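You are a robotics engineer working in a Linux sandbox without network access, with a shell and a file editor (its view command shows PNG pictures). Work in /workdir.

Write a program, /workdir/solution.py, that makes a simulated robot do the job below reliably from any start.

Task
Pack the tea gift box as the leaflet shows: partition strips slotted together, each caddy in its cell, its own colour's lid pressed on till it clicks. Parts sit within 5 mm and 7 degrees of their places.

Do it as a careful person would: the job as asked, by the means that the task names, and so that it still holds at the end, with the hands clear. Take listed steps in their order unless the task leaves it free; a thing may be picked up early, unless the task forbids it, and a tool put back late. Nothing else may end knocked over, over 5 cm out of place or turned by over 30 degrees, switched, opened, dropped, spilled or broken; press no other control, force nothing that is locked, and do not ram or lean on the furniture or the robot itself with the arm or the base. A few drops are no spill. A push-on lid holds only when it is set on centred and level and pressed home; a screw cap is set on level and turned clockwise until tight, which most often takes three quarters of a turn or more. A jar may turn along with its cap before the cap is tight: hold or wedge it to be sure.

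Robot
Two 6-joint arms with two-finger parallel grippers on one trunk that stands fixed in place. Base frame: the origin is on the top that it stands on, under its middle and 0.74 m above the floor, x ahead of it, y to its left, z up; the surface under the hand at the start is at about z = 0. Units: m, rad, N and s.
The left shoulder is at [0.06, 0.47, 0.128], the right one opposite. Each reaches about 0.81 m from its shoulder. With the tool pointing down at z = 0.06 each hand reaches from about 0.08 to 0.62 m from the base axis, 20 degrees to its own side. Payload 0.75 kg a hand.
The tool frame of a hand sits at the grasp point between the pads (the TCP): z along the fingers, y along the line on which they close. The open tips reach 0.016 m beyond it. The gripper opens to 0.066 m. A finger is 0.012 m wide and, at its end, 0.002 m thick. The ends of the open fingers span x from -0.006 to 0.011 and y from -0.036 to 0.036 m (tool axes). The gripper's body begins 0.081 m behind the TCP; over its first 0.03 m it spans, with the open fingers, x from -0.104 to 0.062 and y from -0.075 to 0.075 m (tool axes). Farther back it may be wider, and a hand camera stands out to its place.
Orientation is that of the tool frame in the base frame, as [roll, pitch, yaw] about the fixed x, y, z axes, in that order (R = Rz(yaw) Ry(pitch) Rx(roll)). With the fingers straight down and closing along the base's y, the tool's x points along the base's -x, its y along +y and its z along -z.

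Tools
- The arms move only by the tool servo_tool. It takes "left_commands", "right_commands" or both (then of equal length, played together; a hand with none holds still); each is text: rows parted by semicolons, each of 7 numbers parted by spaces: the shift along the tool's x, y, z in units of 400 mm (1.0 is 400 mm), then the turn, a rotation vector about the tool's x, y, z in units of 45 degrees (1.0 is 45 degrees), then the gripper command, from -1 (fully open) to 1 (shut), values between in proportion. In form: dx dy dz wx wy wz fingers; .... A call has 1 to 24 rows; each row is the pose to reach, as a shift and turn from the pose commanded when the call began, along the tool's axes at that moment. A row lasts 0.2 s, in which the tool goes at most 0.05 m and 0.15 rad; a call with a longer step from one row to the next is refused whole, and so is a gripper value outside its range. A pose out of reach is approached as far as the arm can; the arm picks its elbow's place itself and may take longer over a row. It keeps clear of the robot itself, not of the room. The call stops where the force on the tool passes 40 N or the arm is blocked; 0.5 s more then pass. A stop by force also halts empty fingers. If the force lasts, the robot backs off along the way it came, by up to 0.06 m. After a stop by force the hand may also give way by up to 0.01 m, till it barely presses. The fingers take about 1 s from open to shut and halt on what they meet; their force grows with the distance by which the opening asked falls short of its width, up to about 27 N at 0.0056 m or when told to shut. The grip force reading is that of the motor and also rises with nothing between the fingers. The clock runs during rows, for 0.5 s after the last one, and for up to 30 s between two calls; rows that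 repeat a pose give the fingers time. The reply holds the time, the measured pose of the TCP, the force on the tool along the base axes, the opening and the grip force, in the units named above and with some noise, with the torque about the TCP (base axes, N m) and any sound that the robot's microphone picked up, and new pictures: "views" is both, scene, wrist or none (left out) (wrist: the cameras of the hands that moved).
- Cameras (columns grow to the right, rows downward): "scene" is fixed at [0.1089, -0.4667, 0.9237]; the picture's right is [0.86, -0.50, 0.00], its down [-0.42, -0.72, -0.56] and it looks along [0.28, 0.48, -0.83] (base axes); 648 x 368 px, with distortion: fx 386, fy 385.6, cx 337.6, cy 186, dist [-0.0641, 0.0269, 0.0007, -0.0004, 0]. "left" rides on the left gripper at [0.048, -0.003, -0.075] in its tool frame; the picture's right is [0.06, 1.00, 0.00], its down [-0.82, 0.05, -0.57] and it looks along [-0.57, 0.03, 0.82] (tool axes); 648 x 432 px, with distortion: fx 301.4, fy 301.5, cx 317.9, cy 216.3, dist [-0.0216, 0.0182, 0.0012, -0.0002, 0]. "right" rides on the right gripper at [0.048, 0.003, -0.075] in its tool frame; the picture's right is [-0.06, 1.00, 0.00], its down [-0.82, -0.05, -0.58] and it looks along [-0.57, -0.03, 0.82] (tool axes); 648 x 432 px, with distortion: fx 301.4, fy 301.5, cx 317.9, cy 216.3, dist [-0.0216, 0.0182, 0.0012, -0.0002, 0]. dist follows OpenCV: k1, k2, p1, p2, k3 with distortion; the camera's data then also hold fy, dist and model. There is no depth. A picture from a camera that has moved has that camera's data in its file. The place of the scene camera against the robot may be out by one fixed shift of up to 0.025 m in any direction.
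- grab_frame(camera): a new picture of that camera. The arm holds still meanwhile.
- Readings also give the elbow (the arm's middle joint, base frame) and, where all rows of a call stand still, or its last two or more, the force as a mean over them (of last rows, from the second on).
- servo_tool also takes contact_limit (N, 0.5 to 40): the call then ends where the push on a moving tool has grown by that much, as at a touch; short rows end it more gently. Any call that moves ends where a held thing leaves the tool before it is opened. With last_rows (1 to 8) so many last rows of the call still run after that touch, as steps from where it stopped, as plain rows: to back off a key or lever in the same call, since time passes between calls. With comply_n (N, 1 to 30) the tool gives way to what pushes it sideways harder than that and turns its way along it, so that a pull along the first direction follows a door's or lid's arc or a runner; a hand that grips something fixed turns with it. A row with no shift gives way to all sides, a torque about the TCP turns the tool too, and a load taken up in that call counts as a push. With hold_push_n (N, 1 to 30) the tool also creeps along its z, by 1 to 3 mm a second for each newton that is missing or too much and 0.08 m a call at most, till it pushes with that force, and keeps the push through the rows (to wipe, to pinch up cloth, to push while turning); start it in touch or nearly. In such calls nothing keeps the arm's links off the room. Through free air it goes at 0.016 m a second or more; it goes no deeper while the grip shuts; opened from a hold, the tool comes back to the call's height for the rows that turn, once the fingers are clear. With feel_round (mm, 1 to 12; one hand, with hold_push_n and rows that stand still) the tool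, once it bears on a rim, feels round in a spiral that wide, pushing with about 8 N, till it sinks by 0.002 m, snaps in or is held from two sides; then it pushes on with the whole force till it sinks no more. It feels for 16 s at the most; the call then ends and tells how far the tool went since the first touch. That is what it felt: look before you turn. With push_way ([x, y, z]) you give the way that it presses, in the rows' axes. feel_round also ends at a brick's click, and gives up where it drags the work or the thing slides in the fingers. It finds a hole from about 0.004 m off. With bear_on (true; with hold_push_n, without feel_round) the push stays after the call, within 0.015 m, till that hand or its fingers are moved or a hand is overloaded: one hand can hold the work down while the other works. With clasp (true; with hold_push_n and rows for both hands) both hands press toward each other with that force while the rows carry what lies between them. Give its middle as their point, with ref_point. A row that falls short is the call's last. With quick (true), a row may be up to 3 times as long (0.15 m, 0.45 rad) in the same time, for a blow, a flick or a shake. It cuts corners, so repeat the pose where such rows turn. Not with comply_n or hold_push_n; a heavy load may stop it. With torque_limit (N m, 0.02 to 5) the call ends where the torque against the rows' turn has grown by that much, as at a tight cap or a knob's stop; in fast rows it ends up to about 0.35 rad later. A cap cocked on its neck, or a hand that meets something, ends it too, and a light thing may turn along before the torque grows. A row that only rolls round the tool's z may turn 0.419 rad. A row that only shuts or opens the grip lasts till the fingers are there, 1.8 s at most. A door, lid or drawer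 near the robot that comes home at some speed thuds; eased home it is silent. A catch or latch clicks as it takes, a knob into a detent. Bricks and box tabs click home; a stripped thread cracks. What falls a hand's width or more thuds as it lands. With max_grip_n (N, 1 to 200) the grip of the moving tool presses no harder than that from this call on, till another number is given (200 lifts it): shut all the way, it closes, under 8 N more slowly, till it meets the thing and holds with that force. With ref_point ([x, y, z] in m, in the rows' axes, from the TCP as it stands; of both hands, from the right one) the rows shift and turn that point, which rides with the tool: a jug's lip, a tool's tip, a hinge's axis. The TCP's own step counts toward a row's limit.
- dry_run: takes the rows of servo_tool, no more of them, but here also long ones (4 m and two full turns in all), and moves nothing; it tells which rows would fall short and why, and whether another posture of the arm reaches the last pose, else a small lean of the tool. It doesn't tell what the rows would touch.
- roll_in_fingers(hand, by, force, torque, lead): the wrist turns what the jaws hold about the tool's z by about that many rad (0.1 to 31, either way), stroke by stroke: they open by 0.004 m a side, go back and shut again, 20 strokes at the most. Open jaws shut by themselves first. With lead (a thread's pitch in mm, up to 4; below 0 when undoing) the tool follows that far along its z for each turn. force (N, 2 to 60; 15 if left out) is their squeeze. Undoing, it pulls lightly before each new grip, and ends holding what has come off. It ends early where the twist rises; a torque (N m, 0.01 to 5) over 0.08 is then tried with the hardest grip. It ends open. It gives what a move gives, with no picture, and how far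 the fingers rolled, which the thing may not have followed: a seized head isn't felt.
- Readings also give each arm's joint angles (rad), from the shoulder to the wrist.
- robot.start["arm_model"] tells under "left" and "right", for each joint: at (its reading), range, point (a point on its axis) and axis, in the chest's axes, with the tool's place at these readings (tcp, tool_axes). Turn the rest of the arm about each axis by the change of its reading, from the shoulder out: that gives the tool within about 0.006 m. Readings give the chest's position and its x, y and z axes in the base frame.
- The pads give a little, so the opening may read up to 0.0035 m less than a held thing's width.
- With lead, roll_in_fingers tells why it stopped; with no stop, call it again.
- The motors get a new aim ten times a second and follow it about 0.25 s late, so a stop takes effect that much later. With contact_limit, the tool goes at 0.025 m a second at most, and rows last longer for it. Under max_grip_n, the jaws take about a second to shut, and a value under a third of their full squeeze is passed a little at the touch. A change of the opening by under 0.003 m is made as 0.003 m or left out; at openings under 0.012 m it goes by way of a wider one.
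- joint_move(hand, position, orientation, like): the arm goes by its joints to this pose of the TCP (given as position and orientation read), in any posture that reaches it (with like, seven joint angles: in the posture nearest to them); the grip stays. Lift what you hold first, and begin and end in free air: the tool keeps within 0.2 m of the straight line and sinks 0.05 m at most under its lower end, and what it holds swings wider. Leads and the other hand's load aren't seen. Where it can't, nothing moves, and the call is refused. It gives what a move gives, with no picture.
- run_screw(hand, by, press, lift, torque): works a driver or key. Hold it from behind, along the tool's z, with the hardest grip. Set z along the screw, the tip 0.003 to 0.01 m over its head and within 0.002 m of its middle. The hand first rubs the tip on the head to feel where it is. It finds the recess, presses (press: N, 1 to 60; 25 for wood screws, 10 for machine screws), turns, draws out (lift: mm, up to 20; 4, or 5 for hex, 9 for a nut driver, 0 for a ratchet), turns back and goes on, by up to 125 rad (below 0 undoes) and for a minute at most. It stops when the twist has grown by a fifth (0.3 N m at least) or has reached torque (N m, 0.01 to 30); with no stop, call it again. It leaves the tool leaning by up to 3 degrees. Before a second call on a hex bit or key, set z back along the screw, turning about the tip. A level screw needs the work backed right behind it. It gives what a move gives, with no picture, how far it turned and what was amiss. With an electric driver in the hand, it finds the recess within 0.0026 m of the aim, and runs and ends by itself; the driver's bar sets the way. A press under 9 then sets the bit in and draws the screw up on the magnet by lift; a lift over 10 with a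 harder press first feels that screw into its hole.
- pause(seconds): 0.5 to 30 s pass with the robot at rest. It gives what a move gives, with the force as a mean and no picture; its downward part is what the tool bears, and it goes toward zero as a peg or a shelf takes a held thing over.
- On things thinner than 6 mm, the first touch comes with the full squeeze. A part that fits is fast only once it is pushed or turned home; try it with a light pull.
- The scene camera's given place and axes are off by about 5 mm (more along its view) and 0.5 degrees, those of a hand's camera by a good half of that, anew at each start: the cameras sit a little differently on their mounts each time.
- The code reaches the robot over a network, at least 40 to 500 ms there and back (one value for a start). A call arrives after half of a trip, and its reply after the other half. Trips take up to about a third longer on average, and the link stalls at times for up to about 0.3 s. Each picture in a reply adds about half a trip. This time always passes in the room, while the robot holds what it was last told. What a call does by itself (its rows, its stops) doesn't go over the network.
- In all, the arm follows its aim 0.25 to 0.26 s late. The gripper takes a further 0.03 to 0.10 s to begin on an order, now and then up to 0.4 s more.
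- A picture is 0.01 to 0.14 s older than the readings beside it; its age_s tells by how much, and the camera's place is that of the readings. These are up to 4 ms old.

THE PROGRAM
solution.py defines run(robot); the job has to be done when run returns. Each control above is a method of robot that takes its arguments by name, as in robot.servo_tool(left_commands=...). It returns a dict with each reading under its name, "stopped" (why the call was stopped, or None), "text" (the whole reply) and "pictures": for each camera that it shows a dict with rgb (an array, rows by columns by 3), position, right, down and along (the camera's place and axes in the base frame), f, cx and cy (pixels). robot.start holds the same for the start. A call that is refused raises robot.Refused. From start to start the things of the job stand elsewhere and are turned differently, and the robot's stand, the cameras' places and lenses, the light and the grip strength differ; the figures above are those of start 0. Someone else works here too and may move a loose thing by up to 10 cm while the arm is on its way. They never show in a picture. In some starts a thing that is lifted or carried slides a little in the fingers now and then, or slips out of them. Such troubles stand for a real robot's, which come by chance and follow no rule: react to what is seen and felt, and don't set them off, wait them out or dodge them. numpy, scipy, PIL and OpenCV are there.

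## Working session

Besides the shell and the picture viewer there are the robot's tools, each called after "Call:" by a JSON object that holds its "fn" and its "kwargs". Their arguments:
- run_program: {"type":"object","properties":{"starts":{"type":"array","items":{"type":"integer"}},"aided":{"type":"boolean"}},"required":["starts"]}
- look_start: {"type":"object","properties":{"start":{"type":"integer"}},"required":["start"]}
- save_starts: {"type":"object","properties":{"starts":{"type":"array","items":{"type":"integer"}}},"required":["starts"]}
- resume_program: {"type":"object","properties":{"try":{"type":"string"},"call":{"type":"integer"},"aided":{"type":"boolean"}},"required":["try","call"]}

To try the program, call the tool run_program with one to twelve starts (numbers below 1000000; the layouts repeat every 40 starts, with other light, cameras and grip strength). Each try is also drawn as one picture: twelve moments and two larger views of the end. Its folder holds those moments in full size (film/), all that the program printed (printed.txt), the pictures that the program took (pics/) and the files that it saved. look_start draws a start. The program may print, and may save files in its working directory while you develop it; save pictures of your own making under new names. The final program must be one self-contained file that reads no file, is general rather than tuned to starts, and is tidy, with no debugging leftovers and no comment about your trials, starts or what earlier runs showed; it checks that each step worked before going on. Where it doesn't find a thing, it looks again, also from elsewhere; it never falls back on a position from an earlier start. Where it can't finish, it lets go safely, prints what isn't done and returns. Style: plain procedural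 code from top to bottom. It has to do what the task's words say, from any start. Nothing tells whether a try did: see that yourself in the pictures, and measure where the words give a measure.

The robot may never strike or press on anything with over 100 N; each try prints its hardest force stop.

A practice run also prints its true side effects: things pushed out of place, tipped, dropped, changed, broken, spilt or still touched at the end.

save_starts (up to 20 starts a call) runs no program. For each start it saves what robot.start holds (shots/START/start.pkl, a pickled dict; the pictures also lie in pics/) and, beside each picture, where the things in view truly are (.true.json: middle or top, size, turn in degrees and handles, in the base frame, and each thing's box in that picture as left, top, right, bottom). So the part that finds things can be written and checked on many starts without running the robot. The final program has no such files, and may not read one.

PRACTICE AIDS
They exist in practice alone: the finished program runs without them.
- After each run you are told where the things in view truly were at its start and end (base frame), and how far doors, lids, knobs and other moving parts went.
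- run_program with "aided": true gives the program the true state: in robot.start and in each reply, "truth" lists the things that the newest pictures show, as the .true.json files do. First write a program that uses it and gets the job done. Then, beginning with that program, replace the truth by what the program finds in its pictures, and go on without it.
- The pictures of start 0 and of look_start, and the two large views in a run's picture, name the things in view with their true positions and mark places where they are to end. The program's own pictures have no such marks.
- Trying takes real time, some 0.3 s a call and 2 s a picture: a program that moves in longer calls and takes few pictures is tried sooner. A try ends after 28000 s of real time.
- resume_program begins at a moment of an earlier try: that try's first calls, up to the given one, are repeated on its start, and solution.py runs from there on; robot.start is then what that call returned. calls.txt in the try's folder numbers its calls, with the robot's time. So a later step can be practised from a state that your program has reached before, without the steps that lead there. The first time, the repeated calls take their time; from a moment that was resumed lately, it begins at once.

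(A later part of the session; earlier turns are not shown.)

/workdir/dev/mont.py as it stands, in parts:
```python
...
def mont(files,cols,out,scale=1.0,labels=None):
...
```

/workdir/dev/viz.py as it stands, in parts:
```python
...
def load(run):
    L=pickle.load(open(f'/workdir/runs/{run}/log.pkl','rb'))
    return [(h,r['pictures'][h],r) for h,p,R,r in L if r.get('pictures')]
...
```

```bash
cd /workdir; ls; ls dev runs; for f in kin.py mv.py cam.py; do echo "=== $f"; cat dev/$f; done
```

```text
dev
pics
runs
shots
solution.py
start0
tmp
dev:
__pycache__
ba.py
cam.py
errm.py
fing.py
fing2.py
kin.py
mont.py
mosaic.py
mv.py
summ.py
viz.py

runs:
002_start1
004_start0
005_start10
006_start10
007_start10
008_start10
=== kin.py
import numpy as np
from scipy.spatial.transform import Rotation as Ro
SH={'left':np.array([0.06,0.47,0.128]),'right':np.array([0.06,-0.47,0.128])}
def rx(a): c,s=np.cos(a),np.sin(a); return np.array([[1,0,0],[0,c,-s],[0,s,c]])
def ry(a): c,s=np.cos(a),np.sin(a); return np.array([[c,0,s],[0,1,0],[-s,0,c]])
def rz(a): c,s=np.cos(a),np.sin(a); return np.array([[c,-s,0],[s,c,0],[0,0,1]])
def sgn(h): return np.array([-1,1,1,-1,1,-1.]) if h=='left' else np.ones(6)
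def fk(h,q):
    R=rz(q[0])@ry(q[1]); e=SH[h]+R@[0.06,0,0.3]
    R=R@ry(q[2]); w=e+R@[0,0,0.3]
    R=R@rz(q[3])@ry(q[4])@rz(q[5])
    return w+R@[0,0,0.1997],R,e,w
def pose(r,h):
    return np.array(r[h+'_position']), Ro.from_euler('xyz',r[h+'_orientation']).as_matrix()
def ik(h,p,R):
    w=np.asarray(p)-0.1997*R[:,2]-SH[h]
    q1=np.arctan2(w[1],w[0]); d=np.linalg.norm(w); L1=np.hypot(.06,.3)
    if d>L1+.3: return None
    b=np.arccos((d*d-L1*L1-.09)/(2*L1*.3)); a0=np.arctan2(.06,.3)
    q2=np.arctan2(np.hypot(w[0],w[1]),w[2])-np.arctan2(.3*np.sin(b),L1+.3*np.cos(b))-a0
    q3=b+a0
    M=(rz(q1)@ry(q2+q3)).T@R
    return np.array([q1,q2,q3,np.arctan2(M[1,2],M[0,2]),np.arccos(M[2,2]),np.arctan2(M[2,1],-M[2,0])])
def down(yaw=0,tilt=0,roll=0):
    "yaw about z, tilt>0: fingers point along +heading"
    return rz(np.radians(yaw))@ry(-np.radians(tilt))@rx(np.radians(roll))@np.diag([-1.,1,-1])
=== mv.py
import numpy as np, pickle
from kin import *
class Arm:
    def __init__(s,robot):
        s.robot=robot; s.r=robot.start; s.cmd={h:pose(s.r,h) for h in SH}; s.log=[]; s.g={h:-1 for h in SH}
    def go(s,h,p,R,g=None,views='none',hold=2,v=0.03,quiet=False,**kw):
        p=np.array(p,float)
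        if g is not None: s.g[h]=g
        g=s.g[h]
        p0,R0=s.cmd[h]
        d=R0.T@(p-p0); w=Ro.from_matrix(R0.T@R).as_rotvec()
        n=int(max(np.linalg.norm(d)/v,np.linalg.norm(w)/0.12)+1)
        if n+hold>24:
            s.go(h,(p+p0)/2,R0@Ro.from_rotvec(w/2).as_matrix(),hold=0,v=v,quiet=True,**kw)
            return s.go(h,p,R,views=views,hold=hold,v=v,quiet=quiet,**kw)
        rows=[]
        for k in list(range(1,n+1))+[n]*hold:
            t=k/n
            rows.append(' '.join('%.6f'%x for x in [*(d*t/0.4),*(w*t/(np.pi/4)),g]))
        if views!='none': kw['views']=views
        r=s.robot.servo_tool(**{h+'_commands':';'.join(rows)},**kw)
        s.cmd[h]=(p,R); s.r=r
        pm,Rm=pose(r,h)
        short=[k for k in r if 'reach' in k]
        if short or r['stopped']: s.cmd[h]=(pm,Rm)
        if not quiet: print(h,'t',r['time'],np.round(p,4),'err',np.round((pm-p)*1000,1),'deg',np.round(np.degrees(Ro.from_matrix(Rm@R.T).as_rotvec()),2),'F',r[h+'_contact_force'],'w',r[h+'_gripper_width'],r['stopped'] or '',[r[k] for k in short] or '')
        s.log.append((h,p,R,r))
        return r
    def save(s): pickle.dump(s.log,open('log.pkl','wb'))
def reach(h,p,R): return np.linalg.norm(np.array(p)-0.2*R[:,2]-SH[h])
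=== cam.py
import cv2,numpy as np
from scipy.spatial.transform import Rotation as Ro
_M={}
def undist(p):
    K=np.array([[p['f'],0,p['cx']],[0,p['fy'],p['cy']],[0,0,1.]])
    return cv2.undistort(p['rgb'],K,np.array(p['dist'],float)),K
def campose(p):
    R=np.array([p['right'],p['down'],p['along']]).T
    u,_,v=np.linalg.svd(R)
    return np.array(p['position'],float),u@v
def proj(K,c,R,X):
    Y=(np.asarray(X,float)-c)@R
    return Y[...,:2]/Y[...,2:]*[K[0,0],K[1,1]]+K[:2,2]
def ray(K,R,uv):
    uv=np.asarray(uv,float)
    return np.concatenate([(uv-K[:2,2])/[K[0,0],K[1,1]],np.ones(uv.shape[:-1]+(1,))],-1)@R.T
def onz(K,c,R,uv,z):
    d=ray(K,R,uv); return c+d*((z-c[2])/d[...,2:])
```

```bash
cd /workdir; for f in ba.py errm.py fing2.py viz.py mont.py summ.py; do echo "=== $f"; cat dev/$f; done
```

```text
=== ba.py
import sys;sys.path.insert(0,'/workdir/dev')
from viz import *
from cam import *
from scipy.optimize import least_squares
from scipy.ndimage import map_coordinates
RED=np.array([1,-1,0.]);WARM=np.array([1,0,-1.]);LUM=np.ones(3)/3
G0=dict(cx=.400,cy=0,a=.0555,b=.1134,H=.0428,t=.0026,tb=.0026,zf=.013,lin=.0045,mx0=.217,mx1=.527,my0=-.38,my1=.38,lz=.0414)
def solids(g,y0=0):
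    cx,cy,a,b,H,t,tb=[g[k] for k in 'cx cy a b H t tb'.split()]
    S=[[cx-a,cy-b,.008,cx-a+t,cy+b,H],[cx+a-t,cy-b,.008,cx+a,cy+b,H],[cx-a,cy-b,.008,cx+a,cy-b+tb+g['lin'],H],[cx-a,cy+b-tb-g['lin'],.008,cx+a,cy+b,H]]
    for x,l in [(.234,.103),(.272,.103),(.31,.103),(.497,.218)]: S.append([x-.002,y0-l/2,.008,x+.002,y0+l/2,.054])
    return np.array(S)
def edges(g,y0=0):
    "list of (A,B,inward point offset,channel,kind, faces)"
    cx,cy,a,b,H,t,tb,zf=[g[k] for k in 'cx cy a b H t tb zf'.split()]
    E=[]
    def cub(lo,hi,ch,bottom=True):
        lo=np.array(lo);hi=np.array(hi)
        for ax in range(3):
            u,v=[k for k in range(3) if k!=ax]
            for su in (-1,1):
                for sv in (-1,1):
                    A=lo.copy();A[u]=hi[u] if su>0 else lo[u];A[v]=hi[v] if sv>0 else lo[v];B=A.copy();B[ax]=hi[ax]
                    E.append((A,B,np.eye(3)[u]*su,np.eye(3)[v]*sv,ch,1))
    cub([cx-a,cy-b,.008],[cx+a,cy+b,H],RED)
    for x,l in [(.234,.103),(.272,.103),(.31,.103),(.497,.218)]: cub([x-.002,y0-l/2,.008],[x+.002,y0+l/2,.054],WARM)
    cub([g['mx0'],g['my0'],0.0079],[g['mx1'],g['my1'],.008],-WARM*.5-LUM*.5)
    Z=np.array([0,0,1.])
    for s in (-1,1):
        bi=b-tb-g['lin']
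        E.append((np.array([cx+s*(a-t),cy-bi,H]),np.array([cx+s*(a-t),cy+bi,H]),Z,np.array([-s,0,0.]),RED,1))
        E.append((np.array([cx+s*(a-t),cy-bi,zf]),np.array([cx+s*(a-t),cy+bi,zf]),np.array([-s,0,0.]),-Z,RED,0))
        for x0,x1 in [(-a+t,-.006),(.006,a-t)]:
            E.append((np.array([cx+x0,cy+s*(b-tb),g['lz']]),np.array([cx+x1,cy+s*(b-tb),g['lz']]),Z,np.array([0,-s,0.]),RED,2))
            E.append((np.array([cx+x0,cy+s*bi,g['lz']]),np.array([cx+x1,cy+s*bi,g['lz']]),Z,np.array([0,-s,0.]),LUM,2))
    return E
def hidden(c,X,S,cyl):
    d=X-c; d=np.where(np.abs(d)<1e-9,1e-9,d)
    t0=(S[None,:,:3]+3e-4-c)/d[:,None];t1=(S[None,:,3:]-3e-4-c)/d[:,None]
    lo=np.minimum(t0,t1).max(2);hi=np.maximum(t0,t1).min(2)
    h=((lo<hi)&(lo<1)&(hi>0)).any(1)
    for (x,y,z) in cyl:
        for zz in np.linspace(-.035,.035,8):
            P=c+d*((z+zz-c[2])/d[:,2:]); h|=(np.hypot(P[:,0]-x,P[:,1]-y)<.027)&(z+zz>X[:,2])
    return h
def samples(g,c,R,K,mask,cyl):
    E=edges(g);out=[]
    for k,(A,B,n1,n2,ch,kind) in enumerate(E):
        L=np.linalg.norm(B-A)
        if L<.01: continue
        n=int(L/.004); u=(np.arange(n)+.5)/n; u=u[(u*L>.003)&((1-u)*L>.003)]
        X=A+u[:,None]*(B-A); v=c-A
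        f1,f2=v@n1>0,v@n2>0
        if kind==1:
            if f1==f2: continue
            inw=-n2 if f1 else -n1
        else:
            if not f1: continue
            inw=-n2
        for uu,x in zip(u,X): out.append((k,uu,*x,*((B-A)/L),*inw,*ch))
    o=np.array(out); X=o[:,2:5]
    ok=((X-c)@R[:,2]>.03)&~hidden(c,X,solids(g),cyl); o=o[ok];X=o[:,2:5]
    p=proj(K,c,R,X); t=proj(K,c,R,X+o[:,5:8]*1e-4)-p; t/=np.linalg.norm(t,axis=1)[:,None]
    n=t[:,::-1]*[1,-1]; n*=np.sign(((proj(K,c,R,X+o[:,8:11]*1e-4)-p)*n).sum(1))[:,None]
    ok=(p[:,0]>8)&(p[:,0]<640)&(p[:,1]>8)&(p[:,1]<424)
    o,p,n=o[ok],p[ok],n[ok]; ok=mask[p[:,1].astype(int),p[:,0].astype(int)]==0
    return o[ok],p[ok],n[ok]
def measure(im,o,p,n,w):
    s=np.arange(-w-1.5,w+1.6,.5); t=n[:,::-1]*[1,-1]; pr=0
    for k in (-1.5,0,1.5):
        Q=(p[:,None]+n[:,None]*s[None,:,None]+k*t[:,None]).astype(np.float32)
        pr=pr+cv2.remap(im,Q[...,0],Q[...,1],cv2.INTER_LINEAR)/3
    f=(pr*o[:,None,11:14]).sum(2); g=f[:,4:]-f[:,:-4]; s=s[2:-2]
    j=np.argmax(g[:,1:-1]*np.exp(-.5*(s[1:-1]/w)**2),1)+1; i=np.arange(len(p))
    a,b,cc=g[i,j-1],g[i,j],g[i,j+1]; ok=(b>=a)&(b>=cc)&(b>8)
    return s[j]+.25*(a-cc)/np.minimum(a-2*b+cc,-1e-6),ok
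def fmask(h):
    m=np.zeros((432,648),np.uint8)
    cv2.fillPoly(m,[np.int32([[0,170],[235,125],[245,190],[140,432],[0,432]]),np.int32([[648,170],[415,125],[400,190],[490,432],[648,432]])],1)
    return m
def track(V,g,ws):
    for w in ws:
        o,p,n=samples(g,V['c'],V['R'],V['K'],V['m'],V['cyl']); d,ok=measure(V['im'],o,p,n,w)
        o,p,n,d=o[ok],p[ok],n[ok],d[ok]; q=p+n*d[:,None]
        def f(v): return np.r_[((proj(V['K'],V['c']+v[:3],Ro.from_rotvec(v[3:]).as_matrix()@V['R'],o[:,2:5])-q)*n).sum(1),(V['c']+v[:3]-V['c0'])*w*100]
        s=least_squares(f,np.zeros(6),loss='cauchy',f_scale=w/6,x_scale=[.2]*3+[1]*3)
        V['c']=V['c']+s.x[:3];V['R']=Ro.from_rotvec(s.x[3:]).as_matrix()@V['R']
    V['obs']=(o,q,n); V['res']=s.fun[:-3]
def views(run):
    P=load(run);Vs=[]
    for h,p,r in P:
        im,K=undist(p);c,R=campose(p)
        Vs.append(dict(h=h,im=cv2.GaussianBlur(im.astype(np.float32),(0,0),.6),K=K,c=c,R=R,c0=c,R0=R,m=fmask(h),r=r,cyl=[t['centre'] for t in r['truth'] if t['name']=='tea caddy']))
    return Vs
def draw(V,g):
    im=V['im'][:,:,::-1].astype(np.uint8).copy()
    o,p,n=samples(g,V['c'],V['R'],V['K'],V['m'],V['cyl'])
    for q in p: cv2.circle(im,tuple(np.int32(q*16)),12,(0,255,0),-1,cv2.LINE_AA,4)
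    return im
def ba(Vs,g,keys):
    def f(x):
        gg=dict(g);gg.update({k:g[k]+x[i] for i,k in enumerate(keys)});E=edges(gg);A=np.array([e[0] for e in E]);B=np.array([e[1] for e in E]);out=[]
        for V in Vs:
            o,q,n=V['obs'];k=o[:,0].astype(int);X=A[k]+o[:,1:2]*(B[k]-A[k])
            r=((proj(V['K'],V['c'],V['R'],X)-q)*n).sum(1)
            if 'J' not in V:
                V['J']=np.array([(((proj(V['K'],V['c']+v[:3],Ro.from_rotvec(v[3:]).as_matrix()@V['R'],X)-q)*n).sum(1)-r)/1e-5 for v in np.eye(6)*1e-5]).T
                V['w']=1/np.sqrt(1+(r/.7)**2)
            J=V['J']*V['w'][:,None];r=r*V['w']
            out.append(r-J@np.linalg.lstsq(J,r,rcond=None)[0])
        return np.concatenate(out+[x*100])
    for V in Vs: V.pop('J',None)
    s=least_squares(f,np.zeros(len(keys)),diff_step=None,max_nfev=8)
    for i,k in enumerate(keys): g[k]+=s.x[i]
if __name__=='__main__':
    Vs=views('005_start10');g=dict(G0)
    for it,ws in enumerate([[24,16,12,8,6],[10,6,4],[6,4],[6,3],[4,3],[3,2],[3,2]]):
        for V in Vs: track(V,g,ws)
        ba(Vs,g,list(g))
        print({k:round(float(v)*1000,2) for k,v in g.items()},np.median(np.abs(np.concatenate([V['res'] for V in Vs]))))
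    for V in Vs:
        track(V,g,[3,2])
    pickle.dump((g,[{k:v for k,v in V.items() if k not in('im','r','m')} for V in Vs]),open('/workdir/tmp/ba.pkl','wb'))
    for k,V in enumerate(Vs): print(k,V['h'],len(V['res']),np.median(np.abs(V['res'])).round(2),((V['c']-V['c0'])*1000).round(1),np.degrees(Ro.from_matrix(V['R']@V['R0'].T).as_rotvec()).round(2))
    mont([draw(Vs[k],g) for k in [1,3,8,21,28,33]],3,'/workdir/tmp/m1.png')
=== errm.py
from ba import *
from kin import *
np.set_printoptions(linewidth=200,suppress=True)
g,Ws=pickle.load(open('/workdir/tmp/ba.pkl','rb'));Vs=views('005_start10')
for h in SH:
    D=[]
    for V,w in zip(Vs,Ws):
        if V['h']!=h: continue
        p,R=pose(V['r'],h); q=np.array(V['r'][h+'_joint angles'])[[0,1,3,4,5,6]]*sgn(h)
        # true tool pose assuming nominal mount
        Rt=w['R']@V['R0'].T@R; pt=w['c']+w['R']@V['R0'].T@(p-V['c0'])
        D.append((q,p,R,pt,Rt))
        pf,Rf,_,_=fk(h,q)
        J=np.array([np.r_[fk(h,q+d)[0]-pf,Ro.from_matrix(fk(h,q+d)[1]@Rf.T).as_rotvec()]/1e-5 for d in np.eye(6)*1e-5]).T
        e=np.r_[pt-p,Ro.from_matrix(Rt@R.T).as_rotvec()]
        Rq=rz(q[0])
        print(h[0],q.round(2),'tcp(arm fr)',(Rq.T@e[:3]*1000).round(1),'rot(arm fr)',np.degrees(Rq.T@e[3:]).round(2),'dq',np.degrees(np.linalg.solve(J,e)).round(2))
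    def model(x,q):
        pf,Rf,e,w=fk(h,q); rad=rz(q[0])[:,0]
        dq=x[:6].copy()
        dq[1]+=x[12]*((w-SH[h])@rad+.3*(e-SH[h])@rad); dq[2]+=x[13]*((w-e)@rad); dq[4]+=x[14]*(Rf[:,2]@rad)
        p2,R2,_,_=fk(h,q+dq); return p2+R2@x[6:9]-pf+x[15:18],R2@Ro.from_rotvec(x[9:12]).as_matrix()@Rf.T
    def f(x):
        o=[]
        for q,p,R,pt,Rt in D:
            dp,dR=model(x,q);o.append(np.r_[(p+dp-pt)*1000,Ro.from_matrix(dR@R@Rt.T).as_rotvec()*200])
        return np.r_[np.ravel(o),x[6:9]*100,x[9:12]*100,x[15:]*1000]
    s=least_squares(f,np.zeros(18),loss='soft_l1');print(np.degrees(s.x[:6]).round(2),(s.x[6:9]*1000).round(1),np.degrees(s.x[9:12]).round(2),np.degrees(s.x[12:15]).round(2),s.x[15:]*1000);print(s.fun[:len(D)*6].reshape(-1,6).round(1))
=== fing2.py
from ba import *
from kin import *
np.set_printoptions(linewidth=200,suppress=True)
D=[]
for s in range(40):
    d=pickle.load(open(f'/workdir/shots/{s}/start.pkl','rb'))
    for h in SH:
        im,K=undist(d['pictures'][h]);c,R=campose(d['pictures'][h]);p,Rt=pose(d,h)
        D.append(dict(h=h,im=cv2.GaussianBlur(np.log(im.astype(np.float32)+20)*100,(0,0),.6),c0=Rt.T@(c-p),R0=Rt.T@R,w=d[h+'_gripper_width']))
M={h:(np.mean([d['c0'] for d in D if d['h']==h],0),Ro.from_matrix([d['R0'] for d in D if d['h']==h]).mean().as_matrix()) for h in SH}
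print({h:(M[h][0].round(5).tolist(),M[h][1].round(5).tolist()) for h in SH}); print([d['w'] for d in D][:20])
P=np.array([[10.4,18.5],[0.4,18.5],[-11.7,-54],[12.5,-27],[17.6,-46]])/1000
SEG=[(0,1,[0,0,-1]),(1,2,[1,0,0]),(3,4,[1,0,0])]
def pts(P,w):
    X=[];T=[];I=[]
    for s in(-1,1):
        for (i,j,inw),u in zip(SEG,[np.linspace(.2,.8,12),np.linspace(.03,.85,30),np.linspace(.2,.85,8)]):
            A,B=np.array([P[i,0],s*w/2,P[i,1]]),np.array([P[j,0],s*w/2,P[j,1]])
            X+=list(A+u[:,None]*(B-A));T+=[B-A]*len(u);I+=[inw]*len(u)
    return np.array(X),np.array(T),np.array(I,float)
for it in range(3):
  for d in D:
    c,R=d.get('c',M[d['h']][0]),d.get('R',M[d['h']][1]);X,T,I=pts(P,d['w'])
    for w in ([25,15,8,4,3] if it==0 else [6,3]):
        p=proj(K,c,R,X);t=proj(K,c,R,X+T*1e-3)-p;t/=np.linalg.norm(t,axis=1)[:,None];n=t[:,::-1]*[1,-1];n*=np.sign(((proj(K,c,R,X+I*1e-4)-p)*n).sum(1))[:,None]
        o=np.zeros((len(X),14));o[:,11:]=-LUM;dd,ok=measure(d['im'],o,p,n,w);q=p+n*dd[:,None]
        f=lambda v:np.r_[((proj(K,c+v[:3],Ro.from_rotvec(v[3:]).as_matrix()@R,X)-q)*n).sum(1)[ok],Ro.from_matrix(Ro.from_rotvec(v[3:]).as_matrix()@R@M[d['h']][1].T).as_rotvec()*60*w]
        s=least_squares(f,np.zeros(6),loss='cauchy',f_scale=w/6,x_scale=[.1]*3+[1]*3);c=c+s.x[:3];R=Ro.from_rotvec(s.x[3:]).as_matrix()@R
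    d.update(c=c,R=R,obs=(q,n,ok),res=np.median(np.abs(s.fun)))
  dc=np.array([d['c']-M[d['h']][0] for d in D]);dr=np.array([Ro.from_matrix(d['R']@M[d['h']][1].T).as_rotvec() for d in D])
  print('mean',(dc.mean(0)*1000).round(2),'med',(np.median(dc,0)*1000).round(2),'sd',(dc.std(0)*1000).round(2),np.degrees(dr.mean(0)).round(2),np.degrees(dr.std(0)).round(2),np.sort([d['res'] for d in D])[[40,70,77,78,79]].round(2))
  mc,mr=dc.mean(0),dr.mean(0)
  for d in D: d['c']=d['c']-mc*[1,0,1]; d['R']=Ro.from_rotvec(-mr*[0,1,0]).as_matrix()@d['R']
  g=lambda v:np.concatenate([((proj(K,d['c'],d['R'],pts(P+v.reshape(-1,2),d['w'])[0])-d['obs'][0])*d['obs'][1]).sum(1)[d['obs'][2]] for d in D]+[v*1000])
  P=P+least_squares(g,np.zeros(10),loss='cauchy',f_scale=2,x_scale=1e-3).x.reshape(-1,2);print((P*1000).round(2).tolist())
print((dc[20:22]*1000).round(2),np.degrees(dr[20:22]).round(2), np.abs(dc).max(0))
=== viz.py
import cv2,numpy as np,pickle
from mont import mont
def load(run):
    L=pickle.load(open(f'/workdir/runs/{run}/log.pkl','rb'))
    return [(h,r['pictures'][h],r) for h,p,R,r in L if r.get('pictures')]
def crop(rgb,x0,y0,x1,y1,s,grid=True):
    im=cv2.resize(rgb[y0:y1,x0:x1,::-1],None,fx=s,fy=s,interpolation=cv2.INTER_CUBIC)
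    if grid:
        for x in range((x0+19)//20*20,x1,20):
            cv2.line(im,(int((x-x0+.5)*s),0),(int((x-x0+.5)*s),8),(0,255,255),1); cv2.putText(im,str(x),(int((x-x0+.5)*s)-12,20),0,.4,(0,255,255),1)
        for y in range((y0+19)//20*20,y1,20):
            cv2.line(im,(0,int((y-y0+.5)*s)),(8,int((y-y0+.5)*s)),(0,255,255),1); cv2.putText(im,str(y),(10,int((y-y0+.5)*s)+4),0,.4,(0,255,255),1)
    return im
=== mont.py
import cv2,sys,numpy as np
def mont(files,cols,out,scale=1.0,labels=None):
    ims=[cv2.imread(f) if isinstance(f,str) else f for f in files]
    ims=[cv2.resize(i,None,fx=scale,fy=scale,interpolation=cv2.INTER_AREA if scale<1 else cv2.INTER_CUBIC) for i in ims]
    h=max(i.shape[0] for i in ims);w=max(i.shape[1] for i in ims)
    rows=(len(ims)+cols-1)//cols
    M=np.zeros((rows*h,cols*w,3),np.uint8)
    for k,i in enumerate(ims):
        i=i.copy()
        if labels: cv2.putText(i,str(labels[k]),(4,16),0,0.55,(0,255,255),2)
        M[k//cols*h:k//cols*h+i.shape[0],k%cols*w:k%cols*w+i.shape[1]]=i
    cv2.imwrite(out,M)
if __name__=='__main__':
    mont(sys.argv[4:],int(sys.argv[2]),sys.argv[1],float(sys.argv[3]),[f.split('/')[-1][:-4] for f in sys.argv[4:]])
=== summ.py
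import json,pickle,sys,os,numpy as np
for s in range(40):
    if not os.path.exists(f'shots/{s}'): continue
    d=pickle.load(open(f'shots/{s}/start.pkl','rb'))
    T={}
    for c in ['scene','left','right']:
        for t in json.load(open(f'shots/{s}/pics/000_{c}.true.json'))['things']:
            T[(t['name'],tuple(t['centre']))]=t
    p=d['pictures']['scene']
    print(s,'cam',p['position'],p['along'],p['f'],p['rgb'].shape,'L',d['left_position'],'R',d['right_position'])
    print('   strips',[(t['centre'],t['yaw'],t['tilt']) for t in T.values() if 'strip' in t['name']])
    print('   caddies',[(t['centre'],t['tilt']) for t in T.values() if t['name']=='tea caddy'])
    print('   lids',[(t['name'].split()[0],t['centre'],t['tilt']) for t in T.values() if 'lid' in t['name']])
    print('   other',[(t['name'],t['centre'],t['size'],t['yaw']) for t in T.values() if 'lid' not in t['name'] and 'strip' not in t['name'] and t['name']!='tea caddy'])
```

View /workdir/start0/pics/000_scene.png

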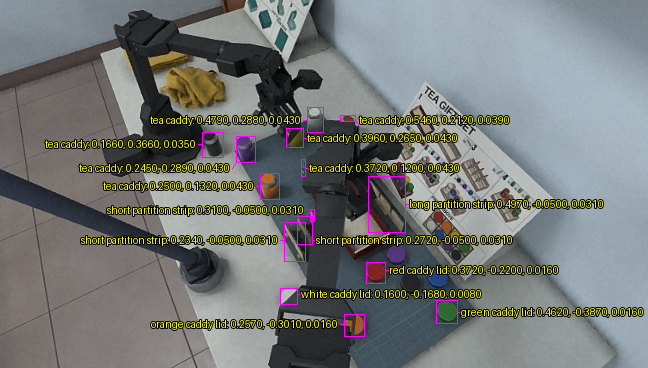

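```bash
cd /workdir/dev; python -c "
from viz import *
P=load('005_start10')
print(len(P))
for k,(h,p,r) in enumerate(P): print(k,h,r[h+'_position'],np.round(np.degrees(r[h+'_orientation'])))
mont([P[k][1]['rgb'][:,:,::-1] for k in [1,3,8,12,21,28]],3,'/workdir/tmp/m1.png',labels=[1,3,8,12,21,28])
"; cd /workdir; python dev/summ.py | head -60 | cut -c1-420
```

```text
40
0 left [0.3695, 0.0995, 0.2217] [180.  -5. 180.]
1 left [0.3511, 0.0491, 0.1748] [-180.    0.  180.]
2 left [0.3124, 0.0289, 0.1332] [179.  -0. 180.]
3 left [0.2602, -0.0003, 0.1401] [-180.    0.  180.]
4 left [0.2128, -0.0007, 0.1297] [179.  -0. 180.]
5 left [0.3121, 0.0504, 0.1312] [180.  -1. 135.]
6 left [0.3822, 0.0311, 0.1382] [180.  15. 125.]
7 left [0.4116, -0.0013, 0.1337] [-180.   29.  125.]
8 left [0.382, 0.0793, 0.1417] [-180.    0.   90.]
9 left [0.3926, 0.0182, 0.1452] [180.  20.  90.]
10 left [0.4151, 0.1991, 0.1935] [-179.    0.   90.]
11 left [0.364, 0.2995, 0.2456] [-180.    0.  110.]
12 left [0.3618, 0.121, 0.2222] [-180.  -15.  140.]
13 left [0.3155, 0.1471, 0.293] [180. -16. 160.]
14 left [0.3143, 0.3005, 0.2462] [-180.  -21.  180.]
15 left [0.362, 0.2023, 0.2004] [-180.  -20.  180.]
16 left [0.2145, 0.2003, 0.1985] [180. -20. 180.]
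17 left [0.1642, 0.1483, 0.1803] [180.   0. 180.]
18 left [0.2612, 0.1029, 0.1599] [-180.    0. -150.]
19 left [0.3508, 0.051, 0.1704] [-180.    0. -180.]
20 right [0.3734, -0.1014, 0.2234] [ 180.   -5. -180.]
21 right [0.3523, -0.0495, 0.1755] [ 180.    0. -180.]
22 right [0.3115, -0.0297, 0.1296] [-179.   -1. -180.]
23 right [0.2612, 0.0008, 0.1387] [-180.   -0. -180.]
24 right [0.2122, 0.0015, 0.1318] [-179.   -0. -180.]
25 right [0.3122, -0.0497, 0.1319] [-180.   -1. -135.]
26 right [0.3806, -0.032, 0.1388] [-180.   14. -125.]
27 right [0.4097, 0.0008, 0.1342] [ 180.   29. -125.]
28 right [0.3806, -0.0787, 0.1427] [180.   0. -90.]
29 right [0.3913, -0.0181, 0.1447] [-180.   20.  -90.]
30 right [0.4151, -0.1979, 0.1926] [179.  -0. -90.]
31 right [0.3648, -0.2968, 0.2475] [ 180.    0. -110.]
32 right [0.3628, -0.1205, 0.2221] [-180.  -15. -140.]
33 right [0.3147, -0.1473, 0.2931] [-180.  -16. -160.]
34 right [0.3138, -0.3004, 0.2485] [-180.  -21. -180.]
35 right [0.3591, -0.2024, 0.2009] [ 180.  -20. -180.]
36 right [0.2156, -0.2011, 0.1974] [-180.  -20. -180.]
37 right [0.1639, -0.151, 0.1782] [-180.    0.  180.]
38 right [0.2606, -0.1022, 0.159] [180.   0. 151.]
39 right [0.3521, -0.0516, 0.171] [180.   0. 180.]
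0 cam [ 0.1089 -0.4667  0.9237] [ 0.2799  0.4797 -0.8316] 386.0 (368, 648, 3) L [0.3201, 0.1485, 0.223] R [0.3214, -0.1447, 0.2778]
   strips [([0.497, -0.05, 0.031], -90.0, 0), ([0.234, -0.05, 0.031], -90.0, 0), ([0.272, -0.05, 0.031], -90.0, 0), ([0.31, -0.05, 0.031], -90.0, 0)]
   caddies [([0.546, 0.212, 0.039], 14), ([0.25, 0.132, 0.043], 0), ([0.396, 0.265, 0.043], 0), ([0.474, 0.118, 0.043], 0), ([0.479, 0.288, 0.043], 0), ([0.372, 0.12, 0.043], 0), ([0.245, 0.289, 0.043], 0), ([0.166, 0.366, 0.035], 0)]
   lids [('red', [0.372, -0.22, 0.016], 0), ('orange', [0.257, -0.301, 0.016], 0), ('green', [0.462, -0.387, 0.016], 0), ('white', [0.16, -0.168, 0.008], 0)]
   other []
1 cam [-0.4621 -1.227   1.0218] [ 0.4731  0.6992 -0.536 ] 486.3 (368, 648, 3) L [0.3207, 0.1461, 0.2231] R [0.3179, -0.153, 0.2232]
   strips [([0.497, -0.05, 0.031], -90.0, 0), ([0.234, -0.05, 0.031], -90.0, 0), ([0.272, -0.05, 0.031], -90.0, 0), ([0.31, -0.05, 0.031], -90.0, 0)]
   caddies [([0.355, 0.193, 0.043], 0), ([0.192, 0.129, 0.038], 12), ([0.402, 0.296, 0.043], 0), ([0.474, 0.134, 0.043], 0), ([0.515, 0.209, 0.043], 0), ([0.372, 0.12, 0.043], 0), ([0.099, 0.197, 0.035], 0), ([0.255, 0.366, 0.035], 0)]
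   lids [('red', [0.369, -0.235, 0.016], 0), ('orange', [0.224, -0.389, 0.016], 0), ('green', [0.454, -0.329, 0.016], 0), ('white', [0.115, -0.153, 0.008], 0)]
   other []
2 cam [0.1294 0.4869 0.8696] [ 0.1959 -0.4686 -0.8614] 382.3 (368, 648, 3) L [0.3307, 0.1223, 0.2225] R [0.3153, -0.1579, 0.2562]
   strips [([0.497, -0.05, 0.031], -90.0, 0), ([0.234, -0.05, 0.031], -90.0, 0), ([0.272, -0.05, 0.031], -90.0, 0), ([0.31, -0.05, 0.031], -90.0, 0)]
   caddies [([0.372, 0.196, 0.043], 0), ([0.175, 0.115, 0.023], 90), ([0.375, 0.305, 0.043], 0), ([0.452, 0.12, 0.043], 0), ([0.49, 0.19, 0.043], 0), ([0.372, 0.12, 0.043], 0), ([0.284, 0.212, 0.043], 0), ([0.276, 0.365, 0.035], 0)]
   lids [('red', [0.372, -0.22, 0.016], 0), ('orange', [0.265, -0.387, 0.016], 0), ('yellow', [0.214, -0.28, 0.015], 19), ('green', [0.479, -0.283, 0.016], 0)]
   other []
3 cam [0.099  0.4484 0.8596] [ 0.2334 -0.4668 -0.853 ] 415.4 (368, 648, 3) L [0.3483, 0.0547, 0.2217] R [0.3656, -0.1993, 0.2235]
   strips [([0.497, -0.05, 0.031], -90.0, 0), ([0.234, -0.05, 0.031], -90.0, 0), ([0.272, -0.05, 0.031], -90.0, 0), ([0.31, -0.05, 0.031], -90.0, 0)]
   caddies [([0.372, 0.196, 0.043], 0), ([0.166, 0.11, 0.035], 0), ([0.416, 0.298, 0.043], 0), ([0.444, 0.136, 0.043], 0), ([0.456, 0.215, 0.043], 0), ([0.372, 0.12, 0.043], 0), ([0.195, 0.311, 0.039], 13), ([0.115, 0.187, 0.035], 0)]
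   lids [('red', [0.372, -0.22, 0.016], 0), ('orange', [0.199, -0.275, 0.013], 11), ('yellow', [0.198, -0.356, 0.012], 11), ('green', [0.378, -0.417, 0.016], 0)]
   other []
4 cam [-0.2485  0.9794  1.2737] [ 0.3732 -0.5838 -0.7211] 486.3 (368, 648, 3) L [0.3215, 0.1449, 0.2231] R [0.3326, -0.1163, 0.2226]
   strips [([0.497, 0.0, 0.031], -90.0, 0), ([0.234, 0.0, 0.031], -90.0, 0), ([0.272, 0.0, 0.031], -90.0, 0), ([0.31, 0.0, 0.031], -90.0, 0)]
   caddies [([0.46, 0.339, 0.043], 0), ([0.218, 0.154, 0.043], 0), ([0.461, 0.246, 0.043], 0), ([0.452, 0.17, 0.043], 0), ([0.582, 0.258, 0.023], 90), ([0.377, 0.198, 0.043], 0), ([0.242, 0.316, 0.043], 0), ([0.292, 0.246, 0.043], 0)]
   lids [('red', [0.372, -0.17, 0.016], 0), ('orange', [0.226, -0.144, 0.016], 0), ('yellow', [0.261, -0.264, 0.016], 0), ('green', [0.485, -0.235, 0.016], 0)]
   other []
5 cam [0.1477 0.7576 0.6025] [ 0.2724 -0.7503 -0.6024] 409.1 (368, 648, 3) L [0.3028, 0.1819, 0.255] R [0.3344, -0.1112, 0.223]
   strips [([0.497, 0.05, 0.031], -90.0, 0), ([0.234, 0.05, 0.031], -90.0, 0), ([0.272, 0.05, 0.031], -90.0, 0), ([0.31, 0.05, 0.031], -90.0, 0)]
   caddies [([0.359, 0.365, 0.043], 0), ([0.163, 0.252, 0.023], 90), ([0.445, 0.406, 0.043], 0), ([0.454, 0.251, 0.043], 0), ([0.578, 0.309, 0.023], 90), ([0.376, 0.244, 0.043], 0), ([0.289, 0.312, 0.043], 0), ([0.157, 0.349, 0.035], 0)]
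   lids [('red', [0.372, -0.12, 0.016], 0), ('orange', [0.253, -0.192, 0.016], 0), ('yellow', [0.26, -0.049, 0.016], 0), ('green', [0.442, -0.249, 0.016], 0)]
   other []
6 cam [-0.0272 -0.7502  1.1165] [ 0.314   0.5312 -0.7869] 471.2 (368, 648, 3) L [0.3362, 0.1046, 0.2221] R [0.3258, -0.1336, 0.2231]
   strips [([0.497, -0.05, 0.031], -90.0, 0), ([0.234, -0.05, 0.031], -90.0, 0), ([0.272, -0.05, 0.031], -90.0, 0), ([0.31, -0.05, 0.031], -90.0, 0)]
   caddies [([0.479, 0.273, 0.043], 0), ([0.231, 0.11, 0.043], 0), ([0.329, 0.303, 0.043], 0), ([0.455, 0.134, 0.043], 0), ([0.452, 0.196, 0.043], 0), ([0.379, 0.104, 0.043], 0), ([0.223, 0.232, 0.043], 0), ([0.252, 0.318, 0.043], 0)]
   lids [('red', [0.372, -0.22, 0.016], 0), ('yellow', [0.209, -0.393, 0.014], 16), ('green', [0.522, -0.316, 0.016], 0), ('white', [0.129, -0.275, 0.008], 0)]
   other []
7 cam [-0.5878 -1.0422  1.1011] [ 0.5285  0.6075 -0.5929] 486.3 (368, 648, 3) L [0.32, 0.1488, 0.275] R [0.3382, -0.1009, 0.2218]
   strips [([0.447, 0.0, 0.031], -90.0, 0), ([0.184, 0.0, 0.031], -90.0, 0), ([0.222, 0.0, 0.031], -90.0, 0), ([0.26, 0.0, 0.031], -90.0, 0)]
   caddies [([0.305, 0.238, 0.043], 0), ([0.148, 0.181, 0.039], 15), ([0.383, 0.357, 0.043], 0), ([0.428, 0.179, 0.043], 0), ([0.454, 0.267, 0.043], 0), ([0.322, 0.17, 0.043], 0), ([0.183, 0.262, 0.043], 0), ([0.124, 0.336, 0.023], 90)]
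   lids [('red', [0.331, -0.158, 0.016], 0), ('orange', [0.227, -0.353, 0.016], 0), ('yellow', [0.241, -0.148, 0.016], 0), ('green', [0.349, -0.389, 0.014], 15)]
   other []
8 cam [-0.3694 -0.7468  1.4153] [ 0.4163  0.4636 -0.7821] 486.3 (368, 648, 3) L [0.3538, 0.2223, 0.2436] R [0.3302, -0.1246, 0.2228]
   strips [([0.497, 0.05, 0.031], -90.0, 0), ([0.234, 0.05, 0.031], -90.0, 0), ([0.272, 0.05, 0.031], -90.0, 0), ([0.31, 0.05, 0.031], -90.0, 0)]
   caddies [([0.384, 0.312, 0.043], 0), ([0.168, 0.225, 0.035], 0), ([0.441, 0.387, 0.043], 0), ([0.452, 0.22, 0.043], 0), ([0.452, 0.296, 0.043], 0), ([0.372, 0.22, 0.043], 0), ([0.243, 0.393, 0.043], 0), ([0.257, 0.47, 0.035], 0)]
   lids [('red', [0.368, -0.142, 0.016], 0), ('orange', [0.284, -0.081, 0.016], 0), ('yellow', [0.129, -0.105, 0.008], 0), ('green', [0.357, -0.324, 0.016], 0)]
   other []
9 cam [-0.2147 -0.9773  1.4267] [ 0.3323  0.5758 -0.747 ] 486.3 (368, 648, 3) L [0.3656, 0.2009, 0.2228] R [0.3329, -0.1159, 0.2612]
   strips [([0.497, 0.0, 0.031], -90.0, 0), ([0.234, 0.0, 0.031], -90.0, 0), ([0.272, 0.0, 0.031], -90.0, 0), ([0.31, 0.0, 0.031], -90.0, 0)]
   caddies [([0.374, 0.293, 0.043], 0), ([0.144, 0.203, 0.035], 0), ([0.345, 0.375, 0.043], 0), ([0.452, 0.17, 0.043], 0), ([0.473, 0.282, 0.043], 0), ([0.372, 0.17, 0.043], 0), ([0.232, 0.428, 0.023], 90), ([0.238, 0.281, 0.043], 0)]
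   lids [('red', [0.372, -0.17, 0.016], 0), ('orange', [0.083, -0.091, 0.008], 0), ('yellow', [0.235, -0.258, 0.016], 0), ('green', [0.503, -0.257, 0.016], 0)]
   other []
10 cam [-0.1624 -0.5382  0.6823] [ 0.5187  0.5546 -0.6507] 434.8 (368, 648, 3) L [0.3097, 0.1701, 0.263] R [0.3259, -0.135, 0.2542]
   strips [([0.497, 0.0, 0.031], -90.0, 0), ([0.234, 0.0, 0.031], -90.0, 0), ([0.272, 0.0, 0.031], -90.0, 0), ([0.31, 0.0, 0.031], -90.0, 0)]
   caddies [([0.372, 0.246, 0.043], 0), ([0.292, 0.17, 0.043], 0), ([0.461, 0.311, 0.043], 0), ([0.478, 0.166, 0.043], 0), ([0.359, 0.313, 0.043], 0), ([0.372, 0.17, 0.043], 0), ([0.282, 0.357, 0.043], 0), ([0.192, 0.294, 0.035], 0)]
   lids [('red', [0.338, -0.189, 0.016], 0), ('orange', [0.203, -0.306, 0.013], 13), ('yellow', [0.302, -0.392, 0.013], 14), ('green', [0.438, -0.265, 0.016], 0)]
   other []
11 cam [-0.2645 -0.9293  1.4146] [ 0.3211  0.5335 -0.7824] 486.3 (368, 648, 3) L [0.3496, 0.2289, 0.2453] R [0.3316, -0.1211, 0.2224]
   strips [([0.447, 0.0, 0.031], -90.0, 0), ([0.184, 0.0, 0.031], -90.0, 0), ([0.222, 0.0, 0.031], -90.0, 0), ([0.26, 0.0, 0.031], -90.0, 0)]
   caddies [([0.403, 0.291, 0.043], 0), ([0.195, 0.176, 0.043], 0), ([0.357, 0.367, 0.043], 0), ([0.439, 0.177, 0.043], 0), ([0.518, 0.297, 0.023], 90), ([0.322, 0.17, 0.043], 0), ([0.236, 0.43, 0.023], 90), ([0.062, 0.264, 0.035], 0)]
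   lids [('red', [0.322, -0.17, 0.016], 0), ('orange', [0.205, -0.337, 0.016], 0), ('yellow', [0.218, -0.223, 0.016], 0), ('green', [0.297, -0.33, 0.016], 0)]
   other []Traceback (most recent call last):
  File "/workdir/dev/summ.py", line 13, in <module>
    print('   lids',[(t['name'].split()[0],t['centre'],t['tilt']) for t in T.values() if 'lid' in t['name']])
    ~~~~~^^^^^^^^^^^^^^^^^^^^^^^^^^^^^^^^^^^^^^^^^^^^^^^^^^^^^^^^^^^^^^^^^^^^^^^^^^^^^^^^^^^^^^^^^^^^^^^^^^^^
BrokenPipeError: [Errno 32] Broken pipe
```

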